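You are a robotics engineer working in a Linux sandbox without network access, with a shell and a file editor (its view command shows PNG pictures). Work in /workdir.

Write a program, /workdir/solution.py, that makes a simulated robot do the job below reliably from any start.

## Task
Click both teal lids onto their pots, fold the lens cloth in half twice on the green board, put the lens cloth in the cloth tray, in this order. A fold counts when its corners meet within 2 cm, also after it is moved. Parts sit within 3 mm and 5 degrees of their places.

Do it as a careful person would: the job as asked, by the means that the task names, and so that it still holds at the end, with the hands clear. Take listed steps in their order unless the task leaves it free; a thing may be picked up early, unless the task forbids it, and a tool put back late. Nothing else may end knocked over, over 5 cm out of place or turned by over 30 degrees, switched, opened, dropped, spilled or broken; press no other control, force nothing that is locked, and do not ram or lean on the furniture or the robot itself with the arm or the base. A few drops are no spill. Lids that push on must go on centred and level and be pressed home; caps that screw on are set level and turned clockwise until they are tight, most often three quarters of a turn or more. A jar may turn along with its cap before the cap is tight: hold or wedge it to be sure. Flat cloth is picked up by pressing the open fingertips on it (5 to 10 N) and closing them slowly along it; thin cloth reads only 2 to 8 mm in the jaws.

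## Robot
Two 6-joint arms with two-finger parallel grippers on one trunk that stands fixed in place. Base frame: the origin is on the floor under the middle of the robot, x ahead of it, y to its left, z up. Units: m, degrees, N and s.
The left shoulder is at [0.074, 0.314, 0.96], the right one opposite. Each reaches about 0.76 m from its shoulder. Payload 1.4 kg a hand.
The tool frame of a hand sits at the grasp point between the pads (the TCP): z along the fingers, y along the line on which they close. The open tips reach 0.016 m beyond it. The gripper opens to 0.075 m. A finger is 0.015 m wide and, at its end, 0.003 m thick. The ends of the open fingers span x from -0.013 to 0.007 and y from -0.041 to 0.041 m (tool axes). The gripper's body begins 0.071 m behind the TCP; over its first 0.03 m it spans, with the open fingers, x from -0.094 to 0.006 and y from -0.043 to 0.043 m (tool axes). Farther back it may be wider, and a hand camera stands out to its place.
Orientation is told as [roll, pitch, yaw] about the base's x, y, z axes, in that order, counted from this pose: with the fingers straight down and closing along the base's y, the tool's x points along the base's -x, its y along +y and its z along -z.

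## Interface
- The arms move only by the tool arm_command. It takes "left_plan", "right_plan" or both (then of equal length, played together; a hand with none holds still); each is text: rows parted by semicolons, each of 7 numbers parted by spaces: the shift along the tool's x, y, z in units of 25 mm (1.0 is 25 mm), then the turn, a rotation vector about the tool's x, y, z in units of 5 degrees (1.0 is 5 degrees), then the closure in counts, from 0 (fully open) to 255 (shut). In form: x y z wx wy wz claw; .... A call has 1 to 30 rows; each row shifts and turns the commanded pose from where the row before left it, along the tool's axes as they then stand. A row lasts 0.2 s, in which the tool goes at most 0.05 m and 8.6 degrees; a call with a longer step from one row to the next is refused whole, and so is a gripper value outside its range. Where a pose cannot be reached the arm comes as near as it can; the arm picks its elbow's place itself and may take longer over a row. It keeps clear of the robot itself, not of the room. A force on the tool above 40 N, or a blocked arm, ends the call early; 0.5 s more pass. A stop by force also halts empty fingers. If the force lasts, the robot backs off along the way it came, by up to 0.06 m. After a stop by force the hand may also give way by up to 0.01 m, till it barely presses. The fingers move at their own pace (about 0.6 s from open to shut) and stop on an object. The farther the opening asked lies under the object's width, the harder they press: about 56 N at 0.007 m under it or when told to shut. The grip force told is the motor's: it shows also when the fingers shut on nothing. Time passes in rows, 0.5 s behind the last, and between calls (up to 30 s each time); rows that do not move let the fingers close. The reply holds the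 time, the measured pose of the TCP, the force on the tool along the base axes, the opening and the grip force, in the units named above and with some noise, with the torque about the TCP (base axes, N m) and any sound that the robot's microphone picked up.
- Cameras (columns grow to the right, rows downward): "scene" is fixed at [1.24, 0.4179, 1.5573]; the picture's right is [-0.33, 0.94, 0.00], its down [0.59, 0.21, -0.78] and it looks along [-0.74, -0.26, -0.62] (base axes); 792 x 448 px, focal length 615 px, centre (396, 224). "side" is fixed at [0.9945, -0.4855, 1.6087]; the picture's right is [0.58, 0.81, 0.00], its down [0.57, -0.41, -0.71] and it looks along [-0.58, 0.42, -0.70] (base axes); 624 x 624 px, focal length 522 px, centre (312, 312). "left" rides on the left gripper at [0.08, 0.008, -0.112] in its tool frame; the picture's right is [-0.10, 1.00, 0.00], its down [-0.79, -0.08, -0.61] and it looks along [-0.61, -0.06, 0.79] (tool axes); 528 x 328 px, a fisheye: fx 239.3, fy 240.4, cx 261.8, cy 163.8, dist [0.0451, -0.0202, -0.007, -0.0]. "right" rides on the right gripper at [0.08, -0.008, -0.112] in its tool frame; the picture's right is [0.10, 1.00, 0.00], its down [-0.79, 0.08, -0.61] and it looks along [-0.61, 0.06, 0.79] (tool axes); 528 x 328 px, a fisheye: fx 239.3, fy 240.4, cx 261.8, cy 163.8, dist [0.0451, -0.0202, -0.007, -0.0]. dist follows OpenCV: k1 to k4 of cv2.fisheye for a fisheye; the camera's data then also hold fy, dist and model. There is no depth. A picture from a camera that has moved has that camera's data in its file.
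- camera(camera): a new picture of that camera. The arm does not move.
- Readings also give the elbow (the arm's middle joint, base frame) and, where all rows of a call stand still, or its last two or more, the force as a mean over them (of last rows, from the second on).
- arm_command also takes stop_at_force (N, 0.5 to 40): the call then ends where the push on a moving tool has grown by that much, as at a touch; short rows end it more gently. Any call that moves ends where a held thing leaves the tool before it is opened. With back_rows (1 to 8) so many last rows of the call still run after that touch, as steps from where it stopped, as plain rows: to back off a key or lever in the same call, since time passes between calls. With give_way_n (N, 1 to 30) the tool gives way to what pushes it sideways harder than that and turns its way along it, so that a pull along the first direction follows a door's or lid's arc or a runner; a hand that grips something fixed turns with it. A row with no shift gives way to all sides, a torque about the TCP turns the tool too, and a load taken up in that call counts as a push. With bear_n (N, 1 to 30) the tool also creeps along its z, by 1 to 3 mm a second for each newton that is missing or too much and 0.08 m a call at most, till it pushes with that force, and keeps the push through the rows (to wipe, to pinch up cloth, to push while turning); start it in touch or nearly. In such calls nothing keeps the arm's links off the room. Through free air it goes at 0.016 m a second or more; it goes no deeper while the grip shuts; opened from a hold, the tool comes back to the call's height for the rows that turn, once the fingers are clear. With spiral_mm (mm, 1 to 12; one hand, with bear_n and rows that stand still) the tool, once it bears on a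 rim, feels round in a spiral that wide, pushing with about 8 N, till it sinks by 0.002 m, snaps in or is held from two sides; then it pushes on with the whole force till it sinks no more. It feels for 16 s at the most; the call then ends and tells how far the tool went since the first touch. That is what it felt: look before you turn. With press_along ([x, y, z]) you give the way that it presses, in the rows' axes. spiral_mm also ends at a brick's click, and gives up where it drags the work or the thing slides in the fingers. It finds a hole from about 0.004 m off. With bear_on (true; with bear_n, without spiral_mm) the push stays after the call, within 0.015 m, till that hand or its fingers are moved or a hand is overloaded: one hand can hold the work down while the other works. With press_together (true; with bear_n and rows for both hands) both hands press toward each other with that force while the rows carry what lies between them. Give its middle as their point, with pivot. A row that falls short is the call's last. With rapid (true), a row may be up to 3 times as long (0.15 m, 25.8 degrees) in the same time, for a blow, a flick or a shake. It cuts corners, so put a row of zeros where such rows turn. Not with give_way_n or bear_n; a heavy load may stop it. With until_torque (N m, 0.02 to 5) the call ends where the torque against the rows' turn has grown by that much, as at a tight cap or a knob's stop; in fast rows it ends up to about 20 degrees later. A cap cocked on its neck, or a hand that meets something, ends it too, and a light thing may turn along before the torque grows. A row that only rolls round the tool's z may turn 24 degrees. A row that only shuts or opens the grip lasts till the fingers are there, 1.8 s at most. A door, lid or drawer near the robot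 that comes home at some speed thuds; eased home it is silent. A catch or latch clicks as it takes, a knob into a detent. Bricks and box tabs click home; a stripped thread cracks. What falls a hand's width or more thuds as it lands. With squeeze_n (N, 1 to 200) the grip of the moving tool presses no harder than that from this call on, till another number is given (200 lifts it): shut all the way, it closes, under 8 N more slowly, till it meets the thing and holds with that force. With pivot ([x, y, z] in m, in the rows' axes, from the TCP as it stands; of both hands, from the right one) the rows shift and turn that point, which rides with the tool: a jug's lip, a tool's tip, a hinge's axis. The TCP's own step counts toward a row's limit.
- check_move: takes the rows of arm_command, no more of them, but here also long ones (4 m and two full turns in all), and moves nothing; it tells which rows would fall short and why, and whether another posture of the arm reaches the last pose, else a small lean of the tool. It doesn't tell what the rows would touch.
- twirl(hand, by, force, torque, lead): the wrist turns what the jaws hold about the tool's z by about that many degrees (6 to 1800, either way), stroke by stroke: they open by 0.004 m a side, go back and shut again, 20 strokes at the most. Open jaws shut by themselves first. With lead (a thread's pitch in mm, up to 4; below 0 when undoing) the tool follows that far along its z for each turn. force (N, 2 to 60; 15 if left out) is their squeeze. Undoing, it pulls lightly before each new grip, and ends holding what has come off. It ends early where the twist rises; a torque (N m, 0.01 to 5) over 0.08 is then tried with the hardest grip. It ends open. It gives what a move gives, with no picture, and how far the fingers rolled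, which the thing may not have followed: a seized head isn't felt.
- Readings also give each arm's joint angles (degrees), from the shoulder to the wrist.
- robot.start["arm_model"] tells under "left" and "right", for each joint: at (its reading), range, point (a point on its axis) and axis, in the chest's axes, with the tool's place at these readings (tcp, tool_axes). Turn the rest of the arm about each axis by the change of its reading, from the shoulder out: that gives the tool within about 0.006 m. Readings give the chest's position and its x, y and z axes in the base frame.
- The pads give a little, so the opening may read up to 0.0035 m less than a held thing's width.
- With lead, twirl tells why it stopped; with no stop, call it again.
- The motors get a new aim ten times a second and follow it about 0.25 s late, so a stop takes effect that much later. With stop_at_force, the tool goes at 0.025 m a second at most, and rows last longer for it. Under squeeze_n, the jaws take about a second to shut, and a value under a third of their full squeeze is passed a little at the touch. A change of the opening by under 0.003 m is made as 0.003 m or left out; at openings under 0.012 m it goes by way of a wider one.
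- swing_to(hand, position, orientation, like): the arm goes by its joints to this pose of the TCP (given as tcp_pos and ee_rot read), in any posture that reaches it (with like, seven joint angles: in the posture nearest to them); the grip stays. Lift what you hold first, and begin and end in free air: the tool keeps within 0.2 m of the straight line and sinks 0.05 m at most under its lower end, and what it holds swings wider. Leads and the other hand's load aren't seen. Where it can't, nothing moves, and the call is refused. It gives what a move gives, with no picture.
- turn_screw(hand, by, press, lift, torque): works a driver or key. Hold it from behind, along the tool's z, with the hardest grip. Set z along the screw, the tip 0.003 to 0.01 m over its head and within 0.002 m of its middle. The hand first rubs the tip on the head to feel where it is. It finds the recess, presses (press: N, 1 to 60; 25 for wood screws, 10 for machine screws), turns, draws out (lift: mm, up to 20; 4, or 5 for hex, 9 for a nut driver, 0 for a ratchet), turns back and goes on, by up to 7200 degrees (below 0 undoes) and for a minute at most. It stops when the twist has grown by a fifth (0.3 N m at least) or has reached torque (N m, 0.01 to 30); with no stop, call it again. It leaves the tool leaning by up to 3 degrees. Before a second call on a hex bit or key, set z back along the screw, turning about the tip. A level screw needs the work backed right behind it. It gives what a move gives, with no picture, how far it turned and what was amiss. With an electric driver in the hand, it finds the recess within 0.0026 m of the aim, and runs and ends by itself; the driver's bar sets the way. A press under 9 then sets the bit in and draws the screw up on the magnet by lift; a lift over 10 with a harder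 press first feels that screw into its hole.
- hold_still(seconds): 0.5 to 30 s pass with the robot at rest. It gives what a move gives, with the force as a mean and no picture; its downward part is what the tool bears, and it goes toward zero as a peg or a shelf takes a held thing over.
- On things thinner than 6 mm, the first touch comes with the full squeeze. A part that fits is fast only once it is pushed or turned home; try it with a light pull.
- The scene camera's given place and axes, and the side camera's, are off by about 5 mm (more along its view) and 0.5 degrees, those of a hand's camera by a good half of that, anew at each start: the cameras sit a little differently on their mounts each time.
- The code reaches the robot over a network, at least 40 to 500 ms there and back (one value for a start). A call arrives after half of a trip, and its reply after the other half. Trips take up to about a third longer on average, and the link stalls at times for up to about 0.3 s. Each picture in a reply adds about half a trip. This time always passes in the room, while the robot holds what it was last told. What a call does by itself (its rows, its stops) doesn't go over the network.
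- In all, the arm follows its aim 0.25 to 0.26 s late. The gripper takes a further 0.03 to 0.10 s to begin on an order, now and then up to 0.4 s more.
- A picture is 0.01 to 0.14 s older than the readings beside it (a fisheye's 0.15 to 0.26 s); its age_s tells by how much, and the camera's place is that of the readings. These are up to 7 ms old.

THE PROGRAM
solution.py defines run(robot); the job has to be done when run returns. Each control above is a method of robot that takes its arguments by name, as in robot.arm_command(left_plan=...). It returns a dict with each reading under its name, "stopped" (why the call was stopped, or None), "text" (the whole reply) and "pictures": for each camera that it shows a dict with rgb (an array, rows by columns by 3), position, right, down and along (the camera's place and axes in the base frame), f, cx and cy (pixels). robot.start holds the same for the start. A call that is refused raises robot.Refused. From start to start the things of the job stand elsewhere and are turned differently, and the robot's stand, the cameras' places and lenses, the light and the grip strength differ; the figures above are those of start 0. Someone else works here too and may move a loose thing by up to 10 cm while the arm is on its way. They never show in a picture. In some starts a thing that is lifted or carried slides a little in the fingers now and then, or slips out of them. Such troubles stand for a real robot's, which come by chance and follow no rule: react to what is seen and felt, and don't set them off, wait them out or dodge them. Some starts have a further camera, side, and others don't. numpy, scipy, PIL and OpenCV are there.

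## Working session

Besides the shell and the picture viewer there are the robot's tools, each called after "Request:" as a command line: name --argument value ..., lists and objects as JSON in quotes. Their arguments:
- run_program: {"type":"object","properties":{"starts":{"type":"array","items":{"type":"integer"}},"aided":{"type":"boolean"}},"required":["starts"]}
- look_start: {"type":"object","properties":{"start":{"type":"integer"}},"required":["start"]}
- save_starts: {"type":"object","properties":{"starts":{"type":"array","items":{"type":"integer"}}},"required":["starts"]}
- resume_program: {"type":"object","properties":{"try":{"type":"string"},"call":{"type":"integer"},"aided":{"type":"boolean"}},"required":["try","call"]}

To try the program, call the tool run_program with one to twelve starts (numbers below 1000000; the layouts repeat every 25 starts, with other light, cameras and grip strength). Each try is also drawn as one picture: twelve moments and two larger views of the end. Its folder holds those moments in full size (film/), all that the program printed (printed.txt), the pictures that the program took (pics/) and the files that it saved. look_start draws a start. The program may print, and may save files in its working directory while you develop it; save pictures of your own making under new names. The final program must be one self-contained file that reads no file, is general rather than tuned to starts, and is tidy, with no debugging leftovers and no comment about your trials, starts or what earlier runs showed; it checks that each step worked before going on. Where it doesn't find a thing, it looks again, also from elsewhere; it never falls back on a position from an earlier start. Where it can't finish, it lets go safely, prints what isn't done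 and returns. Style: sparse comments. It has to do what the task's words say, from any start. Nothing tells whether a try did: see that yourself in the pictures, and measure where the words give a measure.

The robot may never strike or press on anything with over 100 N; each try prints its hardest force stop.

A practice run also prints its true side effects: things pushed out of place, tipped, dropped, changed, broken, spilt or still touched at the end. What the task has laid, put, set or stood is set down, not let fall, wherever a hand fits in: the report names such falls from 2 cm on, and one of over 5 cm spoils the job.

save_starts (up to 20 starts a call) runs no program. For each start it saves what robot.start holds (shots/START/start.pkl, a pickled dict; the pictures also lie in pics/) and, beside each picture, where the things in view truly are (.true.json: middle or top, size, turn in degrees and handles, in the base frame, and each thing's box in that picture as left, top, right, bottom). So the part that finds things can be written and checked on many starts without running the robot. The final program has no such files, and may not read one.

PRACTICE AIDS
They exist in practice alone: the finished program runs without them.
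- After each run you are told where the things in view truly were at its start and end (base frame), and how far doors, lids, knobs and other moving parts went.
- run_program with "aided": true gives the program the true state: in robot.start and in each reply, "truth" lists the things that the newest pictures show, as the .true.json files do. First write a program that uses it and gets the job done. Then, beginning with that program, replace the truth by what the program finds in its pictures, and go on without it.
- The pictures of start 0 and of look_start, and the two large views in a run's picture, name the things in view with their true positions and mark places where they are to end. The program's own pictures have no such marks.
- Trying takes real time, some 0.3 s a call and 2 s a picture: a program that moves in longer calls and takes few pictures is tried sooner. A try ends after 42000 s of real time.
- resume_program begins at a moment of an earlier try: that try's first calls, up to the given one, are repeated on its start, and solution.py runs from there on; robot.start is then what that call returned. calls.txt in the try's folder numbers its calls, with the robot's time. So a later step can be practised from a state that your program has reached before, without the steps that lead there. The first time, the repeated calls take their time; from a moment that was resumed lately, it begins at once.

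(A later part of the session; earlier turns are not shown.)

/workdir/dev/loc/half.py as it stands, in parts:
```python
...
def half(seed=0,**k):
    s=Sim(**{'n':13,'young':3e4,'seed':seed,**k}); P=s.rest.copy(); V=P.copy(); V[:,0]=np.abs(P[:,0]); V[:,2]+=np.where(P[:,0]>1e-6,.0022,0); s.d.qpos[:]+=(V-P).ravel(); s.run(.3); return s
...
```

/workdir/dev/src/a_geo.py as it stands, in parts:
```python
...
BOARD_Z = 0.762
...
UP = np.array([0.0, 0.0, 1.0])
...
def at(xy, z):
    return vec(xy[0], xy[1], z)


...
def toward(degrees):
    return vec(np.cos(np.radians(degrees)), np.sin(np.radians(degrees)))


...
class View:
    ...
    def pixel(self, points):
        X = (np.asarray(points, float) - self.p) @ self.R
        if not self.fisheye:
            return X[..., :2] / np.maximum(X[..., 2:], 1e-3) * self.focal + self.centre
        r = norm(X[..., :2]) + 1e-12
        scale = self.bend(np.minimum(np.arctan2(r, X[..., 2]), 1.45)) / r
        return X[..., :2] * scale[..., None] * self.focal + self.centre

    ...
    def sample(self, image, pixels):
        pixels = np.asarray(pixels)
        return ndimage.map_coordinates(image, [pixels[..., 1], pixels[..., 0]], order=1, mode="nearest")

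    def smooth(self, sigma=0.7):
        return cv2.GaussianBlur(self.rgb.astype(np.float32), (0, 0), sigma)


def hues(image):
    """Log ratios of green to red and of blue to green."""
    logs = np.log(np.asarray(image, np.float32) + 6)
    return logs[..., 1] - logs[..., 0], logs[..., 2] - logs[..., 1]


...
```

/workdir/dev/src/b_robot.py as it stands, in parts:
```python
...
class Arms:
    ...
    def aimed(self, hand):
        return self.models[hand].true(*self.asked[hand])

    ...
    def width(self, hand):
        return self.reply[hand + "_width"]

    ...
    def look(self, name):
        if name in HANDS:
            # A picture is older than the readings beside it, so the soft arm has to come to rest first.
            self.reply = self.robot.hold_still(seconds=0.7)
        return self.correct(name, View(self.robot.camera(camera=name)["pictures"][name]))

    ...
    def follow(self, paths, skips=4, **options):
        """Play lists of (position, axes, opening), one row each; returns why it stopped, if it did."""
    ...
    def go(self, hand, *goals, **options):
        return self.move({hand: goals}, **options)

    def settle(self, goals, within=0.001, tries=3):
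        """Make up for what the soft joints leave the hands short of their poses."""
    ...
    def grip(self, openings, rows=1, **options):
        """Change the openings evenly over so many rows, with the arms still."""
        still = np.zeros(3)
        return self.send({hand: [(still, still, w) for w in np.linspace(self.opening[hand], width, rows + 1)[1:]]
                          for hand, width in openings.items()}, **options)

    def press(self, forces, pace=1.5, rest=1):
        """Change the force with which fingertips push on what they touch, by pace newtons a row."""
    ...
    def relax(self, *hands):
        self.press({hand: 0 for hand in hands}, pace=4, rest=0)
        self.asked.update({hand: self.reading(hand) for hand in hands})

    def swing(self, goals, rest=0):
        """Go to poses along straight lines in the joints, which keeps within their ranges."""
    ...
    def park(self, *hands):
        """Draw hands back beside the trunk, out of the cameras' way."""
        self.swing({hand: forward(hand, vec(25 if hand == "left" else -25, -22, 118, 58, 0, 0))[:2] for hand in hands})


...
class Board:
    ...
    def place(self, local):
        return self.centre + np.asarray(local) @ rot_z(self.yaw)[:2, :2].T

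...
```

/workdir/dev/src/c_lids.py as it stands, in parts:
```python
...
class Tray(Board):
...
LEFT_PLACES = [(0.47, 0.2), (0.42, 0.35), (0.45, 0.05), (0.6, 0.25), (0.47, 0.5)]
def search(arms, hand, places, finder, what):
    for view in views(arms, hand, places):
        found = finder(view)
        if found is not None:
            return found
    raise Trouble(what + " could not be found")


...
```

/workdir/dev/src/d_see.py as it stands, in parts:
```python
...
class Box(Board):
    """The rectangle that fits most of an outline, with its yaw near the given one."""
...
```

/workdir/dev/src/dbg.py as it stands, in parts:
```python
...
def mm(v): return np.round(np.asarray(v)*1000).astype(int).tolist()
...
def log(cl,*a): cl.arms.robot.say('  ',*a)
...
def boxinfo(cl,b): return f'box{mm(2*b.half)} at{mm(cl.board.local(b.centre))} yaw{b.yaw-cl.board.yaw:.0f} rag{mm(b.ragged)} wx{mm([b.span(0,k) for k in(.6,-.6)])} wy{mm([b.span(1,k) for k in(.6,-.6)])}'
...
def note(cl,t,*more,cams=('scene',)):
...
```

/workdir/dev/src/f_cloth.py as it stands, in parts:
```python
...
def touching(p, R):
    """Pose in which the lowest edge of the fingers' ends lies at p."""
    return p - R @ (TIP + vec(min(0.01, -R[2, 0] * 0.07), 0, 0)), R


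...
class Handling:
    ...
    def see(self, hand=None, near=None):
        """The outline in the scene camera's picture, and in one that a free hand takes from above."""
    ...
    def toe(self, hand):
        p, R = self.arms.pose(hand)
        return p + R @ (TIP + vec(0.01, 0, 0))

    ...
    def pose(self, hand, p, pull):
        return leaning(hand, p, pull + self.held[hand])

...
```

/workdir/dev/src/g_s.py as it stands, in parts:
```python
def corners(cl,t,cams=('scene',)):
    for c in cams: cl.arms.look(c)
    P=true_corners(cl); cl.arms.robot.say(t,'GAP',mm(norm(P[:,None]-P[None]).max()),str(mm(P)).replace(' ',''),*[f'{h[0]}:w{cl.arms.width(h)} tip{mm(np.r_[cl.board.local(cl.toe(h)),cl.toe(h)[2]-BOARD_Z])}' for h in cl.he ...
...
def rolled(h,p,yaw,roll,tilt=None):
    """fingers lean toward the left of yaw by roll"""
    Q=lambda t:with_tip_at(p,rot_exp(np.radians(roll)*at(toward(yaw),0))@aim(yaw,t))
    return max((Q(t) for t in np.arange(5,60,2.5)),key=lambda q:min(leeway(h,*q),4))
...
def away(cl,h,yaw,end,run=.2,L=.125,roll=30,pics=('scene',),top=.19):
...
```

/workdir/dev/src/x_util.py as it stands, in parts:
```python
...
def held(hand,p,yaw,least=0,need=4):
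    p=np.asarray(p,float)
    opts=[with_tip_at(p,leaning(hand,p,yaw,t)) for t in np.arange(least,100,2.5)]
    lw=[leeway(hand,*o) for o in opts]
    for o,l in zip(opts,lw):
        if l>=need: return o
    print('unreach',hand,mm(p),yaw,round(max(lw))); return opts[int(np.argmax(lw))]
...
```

```bash
cd /workdir/dev; cat src/c_lids.py; cat st.py v.py
```

```text
# ---------------------------------------------------------------- finding lids, pots and the tray

LID_RADIUS, LID_HEIGHT = 0.026, 0.013
POT_RADIUS, POT_Z, POT_GAP = 0.0222, 0.798, 0.080
LOOSE_Z, HOME_Z = TABLE_Z + LID_HEIGHT, 0.803
LEFT_SIDE = Plan((0.25, -0.2), (0.78, 0.6), 0.002)


class Tray(Board):
    half = vec(0.115, 0.115)
    floor, rim = 0.754, 0.770


def stencil(plan, reach):
    size = int(reach / plan.cell)
    return (np.indices((2 * size + 1,) * 2)[::-1].transpose(1, 2, 0) - size) * plan.cell


def mean_under(image, weights):
    return cv2.filter2D(np.asarray(image, np.float32), -1, weights / np.abs(weights).sum(),
                        borderType=cv2.BORDER_CONSTANT)


def find_tray(view):
    """The square that is grey within and wood without."""
    image, seen = BENCH.draw(view, view.smooth(), 0.76)
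    grey, offsets = np.clip(hues(image)[1], -0.35, 0.0) * seen, stencil(BENCH, 0.2)
    best, tray = 0.12, None
    for yaw in range(-45, 45, 3):
        beyond = Tray((0, 0), yaw).beyond(offsets)
        bands = [((low < beyond) & (beyond < high)) * 1.0 for low, high in ((-0.025, 0), (0, 0.02))]
        shares = [mean_under(seen, band) for band in bands]
        inner, outer = (mean_under(grey, band) / (share + 0.05) for band, share in zip(bands, shares))
        score = (inner - outer) * (np.minimum(*shares) > 0.5) * (inner > -0.15) * (BENCH.xy[..., 1] > 0.15)
        if score.max() > best:
            best, tray = score.max(), Tray(BENCH.xy.reshape(-1, 2)[score.argmax()], yaw)
    return tray


def round_tops(view, z, radius, coloured):
    """Middles of the plain round tops of that size and colour at height z, the clearest first."""
    image, seen = LEFT_SIDE.draw(view, view.smooth(), z)
    offsets = stencil(LEFT_SIDE, radius + 0.006)
    ring = np.exp(-((norm(offsets) - radius) / LEFT_SIDE.cell) ** 2)
    core = (norm(offsets) < radius - 0.005) * 1.0
    gx, gy = (cv2.Sobel(np.log(image + 6), -1, *order) / 8 * seen[..., None] for order in ((1, 0), (0, 1)))
    xx, xy, yy = ((a * b).sum(-1) for a, b in ((gx, gx), (gx, gy), (gy, gy)))
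    energy = xx + yy + 0.003
    nx, ny = unit(offsets).transpose(2, 0, 1)
    edges = mean_under((xx - yy) / energy, ring * (nx * nx - ny * ny)) + mean_under(2 * xy / energy, ring * nx * ny)
    score = (edges * 2 / np.pi - mean_under(1 - 0.003 / energy, core)) * seen * coloured(*hues(mean_under(image, core)))
    tops = (score == ndimage.maximum_filter(score, 19)) & (score > 0.34)
    return list(LEFT_SIDE.xy[tops][np.argsort(-score[tops])])


def lids_in(view, z=LOOSE_Z):
    return round_tops(view, z, LID_RADIUS, lambda a, b: a > 0.15)


def pots_in(view):
    return round_tops(view, POT_Z, POT_RADIUS, lambda a, b: (np.abs(a) < 0.17) & (b > -0.22))


def fit_round(view, top, axes, radius, height, spread):
    """Fit a short cylinder's rims to edges; returns its top's middle, its axes and the share of rim found.

    spread tells how far it may lie from the guess along its three axes (m) and about its first two (radians).
    """
    image = view.smooth(0.6)
    outward = np.c_[toward(np.arange(0, 360, 4)).T, np.zeros(90)]
    facing = outward[outward[:, :2] @ unit((axes.T @ (view.p - top))[:2]) > (0.4 if height else 1)]
    own = np.r_[radius * outward, radius * facing - height * UP]
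    ahead = own + 0.001 * np.cross(UP, np.r_[outward, facing])

    def pose(x):
        return top + axes @ (x[:3] * spread[:3]), axes @ rot_exp(np.r_[x[3:] * spread[3:], 0])

    def pixels(x, points=own):
        p, R = pose(x)
        return view.pixel(p + points @ R.T)

    x = np.zeros(5)
    for reach in (6, 4, 2.5, 2):
        guess, steps = pixels(x), np.arange(-reach, reach + 0.01, 0.25)
        normal = unit(pixels(x, ahead) - guess)[:, ::-1] * vec(-1, 1)
        lines, half = guess[:, None] + steps[:, None] * normal[:, None], 0.5 * normal[:, None]
        slope = norm(np.stack([view.sample(image[..., k], lines + half) - view.sample(image[..., k], lines - half)
                               for k in range(3)], -1))
        nearest = steps[(slope * np.exp(-0.5 * (steps / reach) ** 2)).argmax(1)]
        slope *= np.abs(steps - nearest[:, None]) < 0.8
        offset = steps[slope.argmax(1)]
        found = (np.abs(offset) < reach - 0.1) & (slope.max(1) > 3) & view.inside(guess)

        def misses(x):
            return (((pixels(x) - guess) * normal).sum(1) - offset) * found

        x = least_squares(lambda x: np.r_[reach / 4 * np.arctan(4 * misses(x) / reach), 0.7 * x], x).x
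    return (*pose(x), np.mean(found & (np.abs(misses(x)) < 0.8)))


def close_up(view, near, z, lid):
    """Top of the lid or bare pot that a hand's picture shows nearest to where it was thought to be."""
    size = (LID_RADIUS, LID_HEIGHT) if lid else (POT_RADIUS, 0)
    for xy in sorted(lids_in(view, z) if lid else pots_in(view), key=lambda xy: norm(xy - near)):
        top, _, share = fit_round(view, at(xy, z), np.eye(3), *size, vec(0.008, 0.008, 0.005, 0.01, 0.01))
        if share > 0.6 and abs(top[2] - z) < 0.016 and norm(xy - near) < 0.15:
            return top if lid else view.on_level(view.pixel(top), z)
    return None


def views(arms, hand, places):
    """Pictures from the fixed cameras with the hand out of their way, then from the hand over these places."""
    arms.park(hand)
    for name in arms.fixed:
        yield arms.look(name)
    for xy in places:
        arms.swing({hand: overhead(arms, hand, at(xy, TABLE_Z), 0.32)}, rest=2)
        yield arms.look(hand)


def overhead(arms, hand, target, height):
    """A pose in reach from which the hand's camera sees target from as straight above as it can."""
    shift, turn = arms.models[hand].camera_mount()
    now, clear = inverse(hand, *arms.aimed(hand))[0], unit(vec(0, -0.38, 1))
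    own = np.c_[vec(1, 0, 0), np.cross(clear, vec(1, 0, 0)), clear]
    for back in np.arange(0, 0.5, 0.03):
        eye = target + at(-back * toward(heading(hand, target)), height)
        along, poses = unit(target - eye), []
        for yaw in range(-180, 180, 15):
            right = unit(np.cross(at(toward(yaw), 0), along))
            R = np.c_[right, np.cross(along, right), along] @ own.T @ turn.T
            if leeway(hand, eye - R @ shift, R) > 2:
                poses.append((eye - R @ shift, R))
        if poses:
            return min(poses, key=lambda pose: np.abs(inverse(hand, *pose)[0] - now).max())
    raise Trouble("a place to be looked at is out of reach")


LEFT_PLACES = [(0.47, 0.2), (0.42, 0.35), (0.45, 0.05), (0.6, 0.25), (0.47, 0.5)]


def search(arms, hand, places, finder, what):
    for view in views(arms, hand, places):
        found = finder(view)
        if found is not None:
            return found
    raise Trouble(what + " could not be found")


# ---------------------------------------------------------------- putting the lids on

class Lids:
    """Takes each lid with the left hand, leaning as far as its pot's distance asks, and presses it home."""

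    hand = "left"
    OPEN = 0.068

    def __init__(self, arms, board):
        self.arms, self.board = arms, board
        self.set_on, self.pressed = 0, []
        self.holder = self.taken_from = None

    def run(self):
        for _ in range(12):
            bare, covered, loose = self.survey()
            if len(covered) < len(self.pressed):
                self.pressed = [xy for xy in self.pressed if any(norm(xy - p) < 0.03 for p in covered)]
            if len(covered) > len(self.pressed):
                self.press_again(max(covered, key=lambda xy: sum(norm(xy - p) for p in self.pressed)))
            elif bare:
                tilt = self.tilt_for(bare[0])
                top = at(loose[0], self.board.height(loose[0]) + LID_HEIGHT)
                held = self.take(top, tilt, bare + covered + loose[1:])
                if held:
                    self.put_on(held, bare[0], tilt)
            else:
                return
        raise Trouble("a lid would not go onto its pot")

    def reaches(self, pot, tilt, margin):
        R = aim(heading(self.hand, pot), tilt)
        return all(leeway(self.hand, *self.over(at(pot, z), R)) > margin for z in (HOME_Z, HOME_Z + 0.075))

    def tilt_for(self, pot):
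        return next((tilt for tilt in range(20, 40, 2) if self.reaches(pot, tilt, 4)), 40)

    def survey(self):
        """The bare pots, the farthest first, the covered pots and the loose lids."""
        def doubt(pair):
            (a, lid_a), (b, lid_b) = pair
            moved = 0 if self.holder is None else norm((a + b) / 2 - self.holder)
            off = abs(norm(a - b) - POT_GAP)
            return off + moved + 0.02 * (lid_a + lid_b) + (off > 0.008) + (lid_a + lid_b > self.set_on)

        pots = None
        for view in views(self.arms, self.hand, LEFT_PLACES):
            tops = [(xy, False) for xy in pots_in(view)] + [(xy, True) for xy in lids_in(view, HOME_Z)]
            pots = min((pair for pair in combinations(tops, 2) if doubt(pair) < 0.2), key=doubt, default=pots)
            if pots:
                bare, covered = ([xy for xy, lid in pots if lid == wanted] for wanted in (False, True))
                loose = [xy for xy in lids_in(view) if all(
                    norm(view.on_level(view.pixel(at(xy, LOOSE_Z)), HOME_Z)[:2] - p) > 0.03 for p in covered)]
                if loose or not bare:
                    self.holder = np.mean(bare + covered, 0)
                    return sorted(bare, key=lambda xy: -norm(xy - BASE[self.hand][:2])), covered, loose
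        raise Trouble("a lid or its pot could not be found")

    @staticmethod
    def over(top, R):
        """Pose of the hand about a lid with that top, the fingers' ends just above its lower rim."""
        sunk = 0.005 * -R[2, 2] + 0.008 * abs(R[2, 0])
        return top + UP * (max(sunk - 0.0045, 0) - LID_HEIGHT / 2) - R @ vec(-0.001, 0, 0.011), R

    def free_aim(self, top, tilt, others):
        """Axes in reach that keep the fingers and the camera off the neighbours."""
        def merit(twist):
            p, R = self.over(top, aim(heading(self.hand, top) + twist, tilt))
            gaps = [0.012]
            for part, size in (((0, 0.04, 0.01), 0.006), ((0, -0.04, 0.01), 0.006), ((0.08, 0, -0.112), 0.04)):
                point = p + R @ part
                if point[2] - size < HOME_Z:
                    gaps += [norm(point[:2] - xy) - LID_RADIUS - size for xy in others]
                if point[2] - size < BOARD_Z and self.board.beyond(top) > 0:
                    gaps.append(self.board.beyond(point) - size)
            reach = min(leeway(self.hand, p + UP * rise, R) for rise in (0, 0.08))
            return min(reach, 1) + 1000 * min(gaps) - abs(twist) / 40

        return aim(heading(self.hand, top) + max(range(-90, 91, 15), key=merit), tilt)

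    def take(self, top, tilt, others):
        """Grip a lid; returns its top's middle and its axes in the tool frame."""
        arms, hand = self.arms, self.hand
        for _ in range(3):
            R = self.free_aim(top, tilt, others)
            arms.swing({hand: (*self.over(top + 0.08 * UP, R), self.OPEN)}, rest=2)
            seen = close_up(arms.look(hand), top[:2], top[2], lid=True)
            if seen is None:
                return None
            moved, top = norm(seen - top) > 0.02, seen
            if moved:
                continue
            arms.go(hand, self.over(top + 0.02 * UP, R), step=0.03, rest=1)
            seen = close_up(arms.look(hand), top[:2], top[2], lid=True)
            if seen is not None and norm(seen - top) < 0.01:
                break
            arms.go(hand, self.over(top + 0.08 * UP, R))
        else:
            return None
        top = self.taken_from = seen
        arms.settle({hand: self.over(top + 0.015 * UP, R)}, 0.002, 1)
        arms.go(hand, self.over(top, R), step=0.01, rest=1)
        p, Q = arms.pose(hand)
        say_hand(arms, hand, 'at lid'); arms.robot.say('   off', mm(p - self.over(top, R)[0]))  # DEBUG
        arms.grip({hand: 0.0}, squeeze_n=38)
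        arms.go(hand, self.over(top + 0.03 * UP, R), self.over(at(top, 0.865), R), step=0.025, rest=1)
        if self.holding():
            return Q.T @ (top - p) * vec(1, 0, 1), Q.T @ rot_z(bearing(Q[:, 1]) - 90)
        arms.grip({hand: self.OPEN})
        return None

    def holding(self):
        return 0.044 < self.arms.width(self.hand) < 0.056

    def in_hand(self, view, held):
        """Where the lid sits in the fingers now; it may have slid."""
        p, R = view.tool
        fits = []
        for shift in ((0, 0, 0), (4, 0, 0), (-4, 0, 0), (0, 0, 4), (0, 0, -4), (9, 0, 0), (-9, 0, 0)):
            fits.append(fit_round(view, p + R @ (held[0] + held[1] @ shift / 1000), R @ held[1], LID_RADIUS,
                                  LID_HEIGHT, vec(0.003, 0.003, 0.003, 0.01, 0.1)))
            if fits[-1][2] > 0.7:
                break
        top, axes, share = max(fits, key=lambda fit: fit[2])
        self.arms.robot.say('   in hand', mm(held[0]), mm(R.T @ (top - p)), np.round(np.degrees(rot_log((R @ held[1]).T @ axes)), 1), round(share, 2), len(fits))  # DEBUG
        return (R.T @ (top - p), R.T @ axes) if share > 0.5 else held

    def put_on(self, held, pot, tilt):
        arms, hand = self.arms, self.hand
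        target = at(pot, POT_Z)

        def holding_at(rise):
            R = rot_z(heading(hand, target)) @ held[1].T
            return target + UP * (HOME_Z - POT_Z + rise) - R @ held[0], R

        for _ in range(5):
            arms.go(hand, holding_at(0.075), step=0.03, rest=2)
            if not self.holding():
                break
            view = arms.look(hand)
            held, seen = self.in_hand(view, held), close_up(view, target[:2], POT_Z, lid=False)
            if seen is None:
                target[:2] = self.find_pot_again(target)
                continue
            moved, target = norm(seen[:2] - target[:2]) > 0.015, seen
            if not self.reaches(target, tilt, -10):
                break
            if moved:
                continue
            arms.go(hand, holding_at(0.016), step=0.025, rest=1)
            arms.settle({hand: holding_at(0.014)}, 0.0007)
            arms.heard = ""
            arms.go(hand, holding_at(0), step=0.005)
            arms.press({hand: -4 * UP})
            p, R = arms.pose(hand)
            gap = (p + R @ held[0])[2] - holding_at(0)[0][2] - (holding_at(0)[1] @ held[0])[2]
            say_hand(arms, hand, 'set'); arms.robot.say('   gap', mm(gap), mm(p - holding_at(0)[0]), arms.robot.lids())  # DEBUG
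            if gap < 0.0045 and self.holding():
                self.press_home((12, 19))
                arms.grip({hand: self.OPEN - 0.004})
                arms.go(hand, holding_at(0.07), step=0.025)
                self.set_on += 1
                self.pressed += [target[:2]] * ("snap" in arms.heard)
                return
            arms.press({hand: 0})
        self.put_down(held)

    def find_pot_again(self, target):
        for name in self.arms.fixed:
            for xy in pots_in(self.arms.look(name)):
                if norm(xy - target[:2]) < 0.15:
                    return xy
        return target[:2] - 0.03 * toward(heading(self.hand, target))

    def press_home(self, forces):
        """Press in steps till the lid snaps; leaning a little with the fingers spares the soft wrist."""
        arms, hand = self.arms, self.hand
        along = unit(-UP + np.clip(-arms.pose(hand)[1][:, 0][2] - 0.18, 0, 0.2) * at(toward(heading(hand, arms.tip(hand))), 0))
        for force in forces:
            stopped = arms.press({hand: force * along}, pace=2, rest=2)
            say_hand(arms, hand, f'press {force} {arms.heard}')  # DEBUG
            if stopped or "snap" in arms.heard:
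                break
        arms.press({hand: 0}, pace=4)

    def press_again(self, pot):
        """A lid that lies on its pot, but was not heard to click, is pressed from above."""
        arms, hand = self.arms, self.hand
        R = aim(heading(hand, pot), self.tilt_for(pot))
        arms.swing({hand: (*self.over(at(pot, HOME_Z + 0.075), R), self.OPEN)})
        top = close_up(arms.look(hand), pot, HOME_Z, lid=True)
        if top is None or norm(top[:2] - pot) > 0.03:
            return
        arms.heard = ""
        arms.go(hand, (*with_tip_at(top + 0.03 * UP, R), 0.02), with_tip_at(top + 0.006 * UP, R), step=0.015)
        arms.settle({hand: with_tip_at(top + 0.006 * UP, R)}, 0.002, 1)
        self.press_home((19, 25, 31, 37))
        arms.go(hand, with_tip_at(top + 0.06 * UP, R))
        if "snap" not in arms.heard:
            print("A lid was pressed as hard as is safe, but no click was heard.")
        self.pressed.append(pot)

    def put_down(self, held):
        """Set a lid that would not go on back where it lay."""
        arms, hand = self.arms, self.hand
        if self.holding():
            top = self.taken_from
            R = rot_z(heading(hand, top)) @ held[1].T
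            arms.go(hand, (at(top, 0.87) - R @ held[0], R), (top - R @ held[0], R), step=0.025, rest=1)
        arms.grip({hand: self.OPEN})
        p, R = arms.aimed(hand)
        arms.go(hand, (at(p, 0.87), R))
import sys,glob,re
for a in sys.argv[2:]:
  for f in sorted(glob.glob(f'/workdir/runs/{int(a):03}_start*/notes.txt'),key=lambda f:int(f.split('start')[1].split('/')[0].split('_')[0])):
    s=f.split('start')[1].split('/')[0]; L=open(f).read().splitlines()
    if sys.argv[1]=='-':
        out=[]
        for l in L:
            m=re.match(r'\[(\d+)\] t(\d+) +(\w+)(.*)',l)
            if not m: continue
            n,t,k,r=m.groups()
            if k=='lids': out.append(f'lids@{t}'+('' if len(re.findall(r'79[67]\], 0',r))==2 else '!!'))
            elif k=='calibrated' and 'False' in r: out.append('CAL!!')
            elif k=='SLIP': out.append(f'X[{n}]'+r.split('[[')[0].strip().replace('the cloth ','')[:22]+'|')
            elif k=='pinch': out.append('p' if float(r.split()[-1])>.0005 else 'm')
            elif k in('trail','triangle','flat','fetch'): out.append({'trail':'T','triangle':'^','flat':'F','fetch':'fetch'}[k])
            elif k=='half': p=re.search(r'pairs (\[.*?\]) (\[.*?\])',r); out.append('H%d'%max(sum(x*x for x in eval(q))**.5 for q in p.groups())+f'[{n}]')
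            elif k in('quarter','tray'): out.append(k[0].upper()*(1+(k=='tray'))+re.search(r'GAP (\d+)',r)[1]+f'[{n}]'+'|'*(k=='tray'))
        print(f'{s:>4}',re.sub(r'(?<=[pmT^F]) (?=[pmT^F]\b|[T^] )','',' '.join(out)),'t',L[-1].split()[1] if L else '')
    else:
        for l in L:
            if re.search(sys.argv[1],l): print(f'{int(a)}_{s}',l[:230])
import os; os.environ.setdefault('MODS','a_geo b_robot c_lids d_see f_cloth')
exec(open('/workdir/dev/dl.py').read())
def pics(run):
    out=[]; f=open(f'/workdir/runs/{run}/pics.pkl','rb')
    while True:
        try: n,c,d=pickle.load(f)
        except Exception: return out
        d['rgb']=cv2.imdecode(d['rgb'],1)[...,::-1].copy(); out.append((n,c,mkview(d)))
def logs(run): return {d['n']:d for d in map(json.loads,open(f'/workdir/runs/{run}/log.jsonl'))}
def boardof(run): return Board(*pickle.load(open(f'/workdir/runs/{run}/board.pkl','rb')))
def rn(a): r,s=a.split('_'); return f'{int(r):03}_start{s}'
if __name__=='__main__':
    # v.py mode cols size RUN_START:n,n,a-b ...   mode: raw | top (cloth map from above) | crop
    mode,cols,S=sys.argv[1],int(sys.argv[2]),int(sys.argv[3]); ims=[]
    for a in sys.argv[4:]:
        run,ns=a.split(':'); run=rn(run); L=logs(run); B=boardof(run); P=pics(run); want=[]
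        for t in ns.split(','):
            if '-' in t: lo,hi=map(int,t.split('-')); want+=[p for p in P if lo<=p[0]<=hi]
            else: want.append([p for p in P if p[0]<=int(t)][-1])
        for n,c,v in want:
            T=[t for t in L[n]['truth'] if t['name']=='lens cloth']; W=float(os.environ.get('W',.5))
            if mode=='raw': im=cv2.resize(v.rgb,None,fx=S/v.width,fy=S/v.width,interpolation=cv2.INTER_AREA)
            elif mode=='top':
                m=T[0]['centre'][:2] if T else B.centre; im,px=topimg(v,m,W/2,z=.762,cell=W/S)
                try:
                    Sh=Shape([cloth_map(v,B)]); cv2.polylines(im,[px(Sh.rim)],True,(0,0,255),1)
                    for t in Sh.tips(): cv2.circle(im,tuple(px(t.place).tolist()),2,(255,255,255),-1)
                except Trouble: pass
                for j,p in enumerate(T[0]['own_corners'] if T else []): w=tuple(px(p).tolist()); cv2.circle(im,w,3,(255,0,0),1); cv2.putText(im,str(j),w,0,.45,(255,0,0),1)
            else:
                cc=np.array(T[0]['centre'])+vec(0,0,.01); u=v.pixel(cc); k=S/(W*v.focal[0]/norm(cc-v.p))
                if c in HANDS: u=v.pixel(v.tool[0]+v.tool[1]@TIP); k=S/float(os.environ.get("PX",400))
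                o=vec(S/2,S*.42); im=cv2.warpAffine(v.rgb,np.c_[k*np.eye(2),o-k*u],(S,int(S*.8)),flags=cv2.INTER_CUBIC)
                for j,p in enumerate(T[0]['own_corners']): w=tuple(np.round((v.pixel(p)-u)*k+o).astype(int).tolist()); cv2.circle(im,w,3,(255,0,0),1); cv2.putText(im,str(j),w,0,.45,(255,0,0),1)
            ims.append(label(im,f'{run[1:].replace("start","")} {n} {c}'))
    grid(ims,min(cols,len(ims)),'/workdir/dev/s1.png')
```

```bash
cd /workdir/dev; grep -n -A9 "^def faces" src/g_s.py | cut -c1-330; cat sub.py build.sh; cat dl.py | head -40; nproc
```

```text
76:def faces(cl,h,s,x,roll=45,w=.03,pics=True):
77-    a=cl.arms; B=cl.board
78-    def low(out,z,o):
79-        p=at(B.place((x,s*(B.half[1]+out))),TABLE_Z+z); P,R=rolled(h,p,B.yaw,-s*roll); c=R[:,1]*np.sign(R[2,1]); return P+c*o/2,R,o
80-    a.swing({h:low(.04,.09,w)}); a.go(h,low(.04,.02,w),rest=1); a.settle({h:low(.04,.015,w)},.001,2); a.go(h,low(.04,.003,w),step=.006); a.press({h:-2*UP}); z=(a.pose(h)[0]-low(.04,0,w)[0])[2]; pics and a.look(h); a.relax(h)
81-    a.go(h,low(.04,z+.001,w),low(.001,z+.001,w),step=.008,rest=1); a.settle({h:low(.001,z+.001,w)},.001,2); pics and a.look(h); e=mm(a.pose(h)[0]-low(.001,z+.001,w)[0])
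82-    a.go(h,low(.001,z+.014,w),low(-.004,z+.017,.02),low(-.006,z+.018,.012),step=.005,rest=1); pics and a.look(h)
83-    a.go(h,low(-.006,z+.018,0),step=.005,rest=3); a.grip({h:0},squeeze_n=200); cl.held[h]=0.; pics and a.look(h); log(cl,'faces z',mm(z),e,a.width(h))
84-def flip2(cl,h='right',s=-1,dx=0,roll=45,back=45):
85-    a=cl.arms; B=cl.board
def sub(f,a,b,n=1):
    f='/workdir/dev/src/'+f; s=open(f).read(); assert a in s,(f,a); open(f,'w').write(s.replace(a,b) if n==0 else s.replace(a,b,n))
#!/bin/bash
cd /workdir/dev/src; cat "$@" > /workdir/solution.py; python3 -m py_compile /workdir/solution.py && echo built
import json,glob,os,pickle,sys
for _f in os.environ.get('MODS','a_geo b_robot').split(): exec(open(f'/workdir/dev/src/{_f}.py').read())
np.set_printoptions(suppress=True,linewidth=200)
def loadpic(f):
    d=json.load(open(f[:-4]+'.json')); d['rgb']=cv2.imread(f)[...,::-1].copy(); return d
def start(s): return pickle.load(open(f'/workdir/shots/{s}/start.pkl','rb'))
def truth(s,n): return [t for t in json.load(open(f'/workdir/shots/{s}/pics/000_scene.true.json'))['things'] if t['name']==n and 'centre' in t]
def mkview(d):
    v=View.__new__(View); v.__dict__.update(d); return v
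def snaps(run): return [(n,c,mkview(d)) for n,c,d in pickle.load(open(f'/workdir/runs/{run}/snaps.pkl','rb'))]
def grid(ims,cols,out):
    h=max(i.shape[0] for i in ims); w=max(i.shape[1] for i in ims); rows=(len(ims)+cols-1)//cols
    S=np.zeros((rows*h,cols*w,3),np.uint8)
    for k,i in enumerate(ims): S[k//cols*h:k//cols*h+i.shape[0],k%cols*w:k%cols*w+i.shape[1]]=i
    cv2.imwrite(out,S[...,::-1])
def label(im,t):
    im=np.ascontiguousarray(im).copy(); cv2.putText(im,str(t),(3,14),0,0.5,(0,0,0),3); cv2.putText(im,str(t),(3,14),0,0.5,(0,255,255),1); return im
def mm(v): return np.round(np.asarray(v)*1000).astype(int).tolist()
class Replay:
    def __init__(s,run,st):
        s.start=start(st); s.files=sorted(f for f in glob.glob(f'/workdir/runs/{run}/pics/*.png') if not os.path.basename(f).startswith('000')); s.i=0
        s.last=s.start
    def camera(s,camera):
        f=s.files[s.i]; s.i+=1; assert camera in f,(camera,f); return {'pictures':{camera:loadpic(f)}}
    def arm_command(s,**k): return s.start
def topimg(v,m,half,z=.757,cell=.001):
    P=Plan(np.asarray(m)-half,np.asarray(m)+half,cell); im,ok=P.draw(v,v.rgb,z); im=np.ascontiguousarray((im*ok[...,None].astype(np.uint8))[::-1,::-1].transpose(1,0,2))
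    def px(p): i=P.index(np.asarray(p)[...,:2]); return np.round(np.stack([im.shape[1]-1-i[...,1],im.shape[0]-1-i[...,0]],-1)).astype(np.int32)
    return im,px
2
```

```bash
cd /workdir/dev; for r in 115 116 122; do cat ../runs/${r}_start24/notes.txt | cut -c1-260; echo; done; W=.36 PX=300 python3 v.py crop 5 300 115_24:0-200
```

```text
[4] t486 quarter box[160, 162] at[-55, 45] yaw-0 rag3 wx[160, 161] wy[166, 160] GAP 6 rel[[0,-3],[-2,2],[2,3],[1,-1]] open 0.25 top 32
[12] t497    tilt -20.0 z [1, 2, 6]
[28] t511 in [[-18, 4], [-17, 3], [-16, 2], [-11, 2], [-2, 2]] GAP 30 [[26,93,16],[23,118,5],[25,121,4],[24,117,1]]
[33] t517 closed GAP 30 [[23,104,29],[15,112,6],[18,107,1],[12,109,1]] r:w0.0034 tip[-25, 95, 5]
[37] t520 lift GAP 30 [[19,100,44],[10,108,20],[13,102,15],[12,106,19]] r:w0.0034 tip[-30, 92, 21]

[6] t488 quarter box[161, 163] at[-54, 44] yaw-0 rag3 wx[162, 162] wy[166, 160] GAP 6 rel[[0,-3],[-2,2],[2,3],[1,-1]] open 0.25 top 32
[29] t519 closed [-19,[-1,6,70],[-5,7,56],[-11,7,42],[-16,7,27],[-23,7,12],[-28,8,2]] GAP 24 [[21,114,23],[7,115,4],[18,120,4],[21,117,2]] l:w0.0018 tip[-28, 99, 11]
[31] t521 lift GAP 98 [[10,96,97],[2,101,63],[20,121,4],[21,117,2]] l:w0.0018 tip[-34, 85, 71]
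[33] t524 hang GAP 280 [[-22,47,268],[0,90,248],[22,127,4],[22,117,1]] l:w0.0018 tip[-31, 74, 245]
[36] t530 half GAP 288 [[12,493,75],[-10,499,50],[43,230,6],[52,219,15]] l:w0.0018 tip[-42, 490, 74]
[38] t532 laid GAP 300 [[-4,590,12],[-17,595,-7],[48,302,-5],[49,309,-5]] l:w0.0017 tip[-56, 588, 4]
[40] t534 open GAP 305 [[-4,603,10],[-14,601,-7],[48,302,-5],[49,309,-5]] l:w0.0158 tip[-56, 588, 3]
[43] t539 done GAP 305 [[-4,603,10],[-14,601,-7],[48,302,-5],[49,309,-5]]
[47] t545 quarter box[154, 322] at[-48, 460] yaw10 rag12 wx[157, 154] wy[329, 329] GAP 305 rel[[-24,149],[-34,147],[29,-151],[30,-144]] open 0.49 top 12

[4] t486 quarter box[161, 162] at[-55, 45] yaw0 rag2 wx[160, 163] wy[166, 160] GAP 6 rel[[0,-3],[-2,2],[2,3],[1,-1]] open 0.25 top 32
[34] t520 closed [-12,[2,3,75],[-1,3,65],[-6,4,55],[-11,3,43],[-15,4,33],[-20,4,23],[-26,4,14],[-28,5,11]] GAP 27 [[19,102,31],[17,105,12],[20,101,8],[16,102,4]] r:w0.0107 tip[-26, 94, 10]
[38] t523    lift GAP 65 [[14,114,67],[11,116,48],[14,112,44],[14,115,2]] r:w0.0107 tip[-32, 106, 47]
```

View /workdir/dev/s1.png

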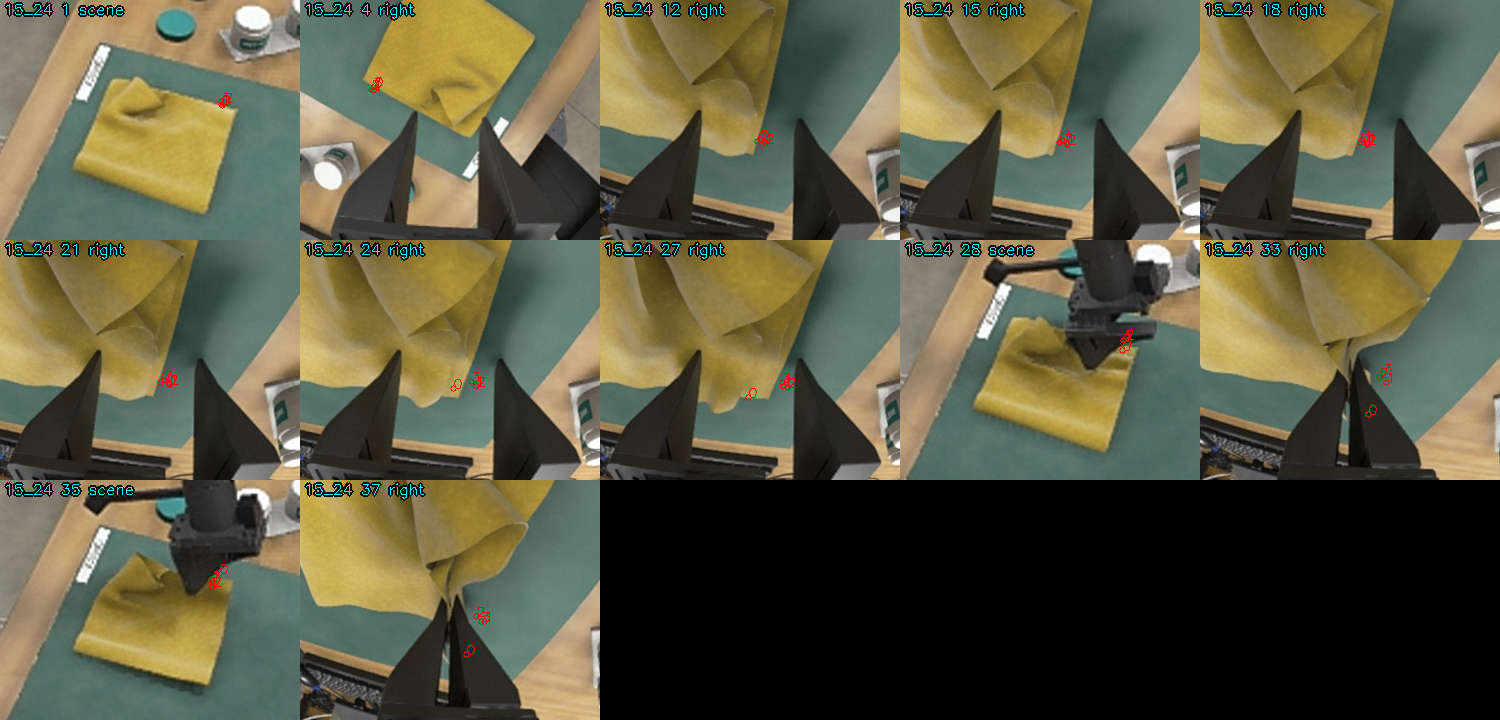

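```bash
cd /workdir/dev; cat >> src/g_s.py <<'EOF'
def side_gap(cl,h,yaw):
    a=cl.arms; v=a.look(h); p,R=a.pose(h); c=R[:,1]*np.sign(R[2,1]); f=cl.toe(h)-c*a.width(h)/2
    ys=np.arange(-.03,.02,.00025); xs=np.arange(-.03,-.007,.004); O=at(toward(yaw+90),0); X=at(toward(yaw),0)
    pts=f+.001*UP+xs[:,None,None]*X+ys[:,None]*O; g=v.sample(hues(v.smooth(.6))[0],v.pixel(pts)); lv=(np.median(g[:,:12])+np.median(g[:,-12:]))/2
    e=ys[np.cumsum(g-lv,1).argmin(1)]; return -np.median(e),mm(e)
def sweep2(cl,h,along=.03,roll=13,w=.075,force=7,gap=.002,n=6,pics=True):
    a=cl.arms; B=cl.board
    b=Box(cl.see(h).rim,B.yaw); note(cl,'quarter',boxinfo(cl,b)); yaw=b.yaw; O=at(toward(yaw+90),0)
    E=at(b.place((along,b.half[1]+gap+.004)),BOARD_Z)
    def low(z):
        P,R=rolled(h,E+z*UP,yaw,-roll); c=R[:,1]*np.sign(R[2,1]); R=rolled(h,E+c*w/2,yaw,-roll)[1]; c=R[:,1]*np.sign(R[2,1]); return touching(E+z*UP+c*w/2,R)+(w,)
    def outer(): p,R=a.pose(h); c=R[:,1]*np.sign(R[2,1]); return cl.toe(h)-c*a.width(h)/2
    a.swing({h:low(.09)}); a.go(h,low(.025),rest=1)
    for k in range(3):
        a.settle({h:low(.02)},.001,2); a.go(h,low(.003),step=.006); a.press({h:-force*UP}); g,e=side_gap(cl,h,yaw); log(cl,'gap',mm(g),e,mm(outer()-E))
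        if abs(g-gap)<.002: break
        E=E+O*(gap-g); a.relax(h); a.go(h,low(.022),step=.01,rest=1)
    tr=[]
    for o in list(np.linspace(w,.013,n+1)[1:])+[0]:
        a.grip({h:o},3,squeeze_n=200); q=outer()-E; tr.append(mm([q@O,q[2],a.width(h)])); pics and a.look(h)
    a.relax(h); cl.held[h]=0.; corners(cl,'closed '+str(tr).replace(' ',''),()); return b
def totray2(cl,h='left',top=.2,**k):
    tray=search(cl.arms,h,LEFT_PLACES[::-1],find_tray,'tray'); b=sweep2(cl,h,**k)
    away(cl,h,tray.yaw,at(tray.place((k.get('along',.03),.04)),tray.floor+.012),top=top,L=.11)
EOF
./x 'totray2(cl,along=.02)' g_s.py
```

```text
built
```

Request:
resume_program --try "108_start24" --call 251 --aided true

```text
start 24: the program ran to its end; ended at 571 s after 69 calls; force stops 0; side effects: none; picture: runs/123_start24/film.png
truly, at the start (base frame, m): lens pad holder middle [0.57, 0.094, 0.774], turned 37.0 degrees; teal lid middle [0.449, 0.153, 0.756], turned -80.0 degrees; teal lid middle [0.442, 0.064, 0.756], turned -69.0 degrees; lens cloth middle [0.465, -0.514, 0.769], its own corners [[0.581, -0.49, 0.755], [0.527, -0.573, 0.752], [0.473, -0.557, 0.779], [0.388, -0.417, 0.751]], 30% lying open; green board top [0.526, -0.183, 0.762], turned -90.0 degrees; cloth tray top [0.461, 0.348, 0.754], turned -83.0 degrees; cloth tray middle [0.461, 0.348, 0.76], turned -83.0 degrees; green board middle [0.526, -0.183, 0.756], turned -90.0 degrees; memory chip middle [0.654, 0.494, 0.757], turned -90.0 degrees; microchip middle [0.654, 0.546, 0.757], turned -90.0 degrees
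truly, at the end (base frame, m): lens pad holder middle [0.57, 0.094, 0.774], turned 37.0 degrees; teal lid middle [0.449, 0.153, 0.756], turned -80.0 degrees; teal lid middle [0.442, 0.064, 0.756], turned -69.0 degrees; lens cloth middle [0.45, 0.353, 0.759], its own corners [[0.535, 0.408, 0.756], [0.53, 0.412, 0.755], [0.523, 0.41, 0.755], [0.516, 0.391, 0.755]], 26% lying open; green board top [0.526, -0.183, 0.762], turned -90.0 degrees; cloth tray top [0.461, 0.348, 0.754], turned -83.0 degrees; cloth tray middle [0.461, 0.348, 0.76], turned -83.0 degrees; memory chip middle [0.654, 0.494, 0.757], turned -90.0 degrees; chip tray middle [0.67, 0.52, 0.753], turned -90.0 degrees; microchip middle [0.654, 0.546, 0.757], turned -90.0 degrees; memory chip middle [0.686, 0.52, 0.757], turned -90.0 degrees; power resistor middle [0.63, 0.655, 0.758], turned -84.0 degrees; green board middle [0.526, -0.183, 0.756], turned -90.0 degrees; power resistor middle [0.68, 0.655, 0.758], turned -90.0 degrees
```

```bash
cd /workdir/dev; r=$(ls ../runs | tail -1); echo $r; cut -c1-260 ../runs/$r/notes.txt; W=.36 PX=300 python3 v.py crop 6 260 ${r:0:3}_24:0-200
```

```text
123_start24
[6] t489 quarter box[162, 163] at[-54, 45] yaw-0 rag2 wx[162, 162] wy[166, 160] GAP 6 rel[[0,-3],[-2,2],[2,3],[1,-1]] open 0.25 top 32
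[13] t502    gap 8 [-8, -8, -8, -8, -8, -8] [1, -2, 7]
[21] t511    gap 6 [-6, -6, -6, -6, -6, -6] [-3, 1, 7]
[29] t520    gap 1 [-1, -1, -1, -1, -1, -1] [-1, 1, 7]
[51] t542 closed [[-2,7,65],[-5,7,54],[-8,7,44],[-12,6,34],[-15,7,23],[-25,7,13],[-33,7,4]] GAP 52 [[27,71,23],[10,113,6],[6,112,1],[12,116,1]] l:w0.0043 tip[-33, 86, 10]
[53] t543 lift GAP 53 [[21,73,88],[0,105,68],[-2,103,62],[-2,110,57]] l:w0.0043 tip[-41, 74, 71]
[55] t546 hang GAP 54 [[14,60,231],[-1,91,207],[-1,90,201],[-3,97,195]] l:w0.0043 tip[-37, 62, 197]
[58] t552 half GAP 56 [[17,469,57],[-9,502,43],[-13,500,38],[-17,507,32]] l:w0.0042 tip[-48, 478, 68]
[60] t554 laid GAP 47 [[1,554,17],[-7,594,-7],[-15,586,-8],[-16,571,-8]] l:w0.0041 tip[-58, 578, 6]
[62] t560 open GAP 43 [[3,561,22],[-1,593,-6],[-9,590,-7],[-14,573,-7]] l:w0.0163 tip[-58, 577, 2]
[65] t566 done GAP 26 [[4,591,-6],[-1,595,-7],[-8,593,-7],[-15,574,-7]]
[69] t571 quarter box[157, 179] at[-82, 555] yaw-14 rag10 wx[146, 162] wy[167, 179] GAP 26 rel[[9,3],[4,7],[-3,5],[-10,-14]] open 0.26 top 21
```

View /workdir/dev/s1.png

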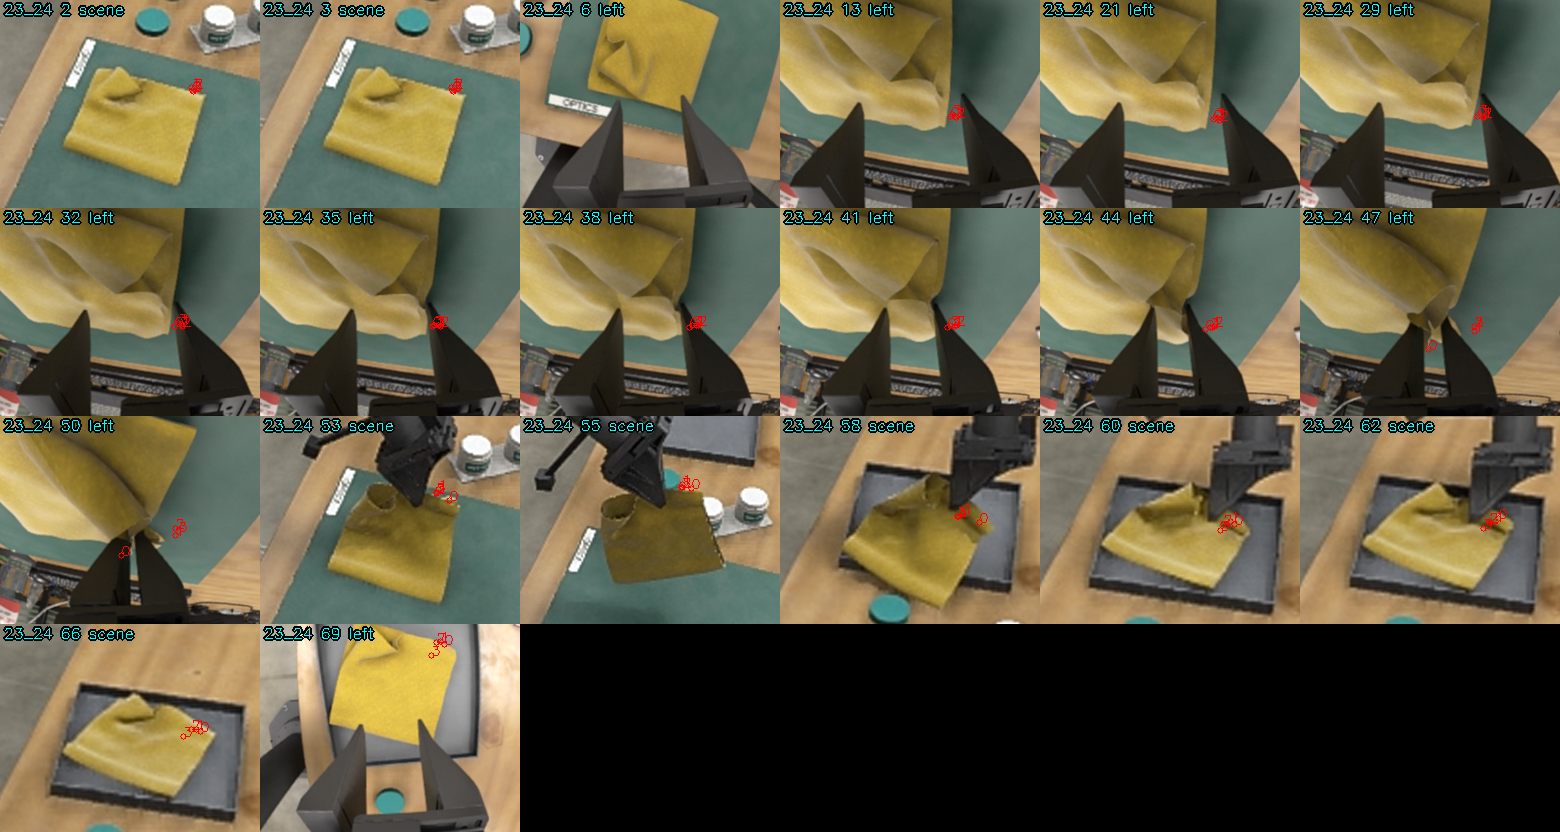

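```bash
cd /workdir/dev; cat >> src/g_s.py <<'EOF'
def layin(cl,h='left',roll=0,z=.015,w=.075,shift=.0,run=.2,L=.12,top=.2,tray=((.461,.348),7),along=.02,n=6):
    a=cl.arms; T=Tray(*tray); yaw=T.yaw; O=at(toward(yaw+90),0); P=lambda p,r=0:rolled(h,p,yaw,-r); cl.held[h]=0.
    end=at(T.place((along,.04)),T.floor+z); start=at(end-run*O,T.floor+L+.02)
    a.go(h,P(at(start,BOARD_Z+top)),P(start),step=.03,rest=2)
    a.go(h,*[P(start+(end-start)*t,roll*t) for t in(.25,.5,.75,1)],step=.025,rest=2); corners(cl,'laid',('scene',h))
    a.go(h,(*P(end+shift*O/3,roll),.02),step=.003,rest=1); corners(cl,'ajar',(h,))
    a.follow({h:[(*P(end+shift*O*t,roll),w*t) for t in np.linspace(1/3,1,n)]}); corners(cl,'open',('scene',h)); del cl.held[h]; p,R=a.aimed(h)
    a.go(h,(p-.035*R[:,2],R),step=.01); a.go(h,(p-.035*R[:,2]+.06*UP,R),step=.02); a.park(h); corners(cl,'done',()); b=Box(cl.see(h).rim,yaw); note(cl,'quarter',boxinfo(cl,b))
EOF
./x 'layin(cl,roll=0,z=.018,shift=.03)' g_s.py; cat > r.sh <<'EOF'
#!/bin/bash
# r.sh [cols size range]: notes of the newest run, and its pictures
cd /workdir/dev; r=$(ls -t ../runs | head -1); echo $r; cut -c1-${C:-230} ../runs/$r/notes.txt | tail -${N:-30}
[ -n "$1" ] && W=${W:-.36} PX=${PX:-300} python3 v.py ${M:-crop} $1 $2 ${r%%_*}_$(echo $r | sed 's/.*start//'):${3:-0-2000}; true
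EOF
chmod +x r.sh
```

```text
built
```

Request:
resume_program --try "123_start24" --call 306 --aided true

```text
start 24: the program ran to its end; ended at 572 s after 19 calls; force stops 0; side effects: none; picture: runs/124_start24/film.png
truly, at the start (base frame, m): lens pad holder middle [0.57, 0.094, 0.774], turned 37.0 degrees; teal lid middle [0.449, 0.153, 0.756], turned -80.0 degrees; teal lid middle [0.442, 0.064, 0.756], turned -69.0 degrees; lens cloth middle [0.465, -0.514, 0.769], its own corners [[0.581, -0.49, 0.755], [0.527, -0.573, 0.752], [0.473, -0.557, 0.779], [0.388, -0.417, 0.751]], 30% lying open; green board top [0.526, -0.183, 0.762], turned -90.0 degrees; cloth tray top [0.461, 0.348, 0.754], turned -83.0 degrees; cloth tray middle [0.461, 0.348, 0.76], turned -83.0 degrees; green board middle [0.526, -0.183, 0.756], turned -90.0 degrees; memory chip middle [0.654, 0.494, 0.757], turned -90.0 degrees; microchip middle [0.654, 0.546, 0.757], turned -90.0 degrees
truly, at the end (base frame, m): lens pad holder middle [0.57, 0.094, 0.774], turned 37.0 degrees; teal lid middle [0.449, 0.153, 0.756], turned -80.0 degrees; teal lid middle [0.442, 0.064, 0.756], turned -69.0 degrees; lens cloth middle [0.433, 0.356, 0.76], its own corners [[0.515, 0.41, 0.776], [0.506, 0.427, 0.756], [0.501, 0.428, 0.756], [0.504, 0.427, 0.755]], 25% lying open; green board top [0.526, -0.183, 0.762], turned -90.0 degrees; cloth tray top [0.46, 0.353, 0.754], turned -83.0 degrees; cloth tray middle [0.46, 0.353, 0.76], turned -83.0 degrees; memory chip middle [0.654, 0.494, 0.757], turned -90.0 degrees; chip tray middle [0.67, 0.52, 0.753], turned -90.0 degrees; microchip middle [0.654, 0.546, 0.757], turned -90.0 degrees; memory chip middle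 [0.686, 0.52, 0.757], turned -90.0 degrees; power resistor middle [0.63, 0.655, 0.758], turned -84.0 degrees; green board middle [0.526, -0.183, 0.756], turned -90.0 degrees; power resistor middle [0.68, 0.655, 0.758], turned -90.0 degrees
```

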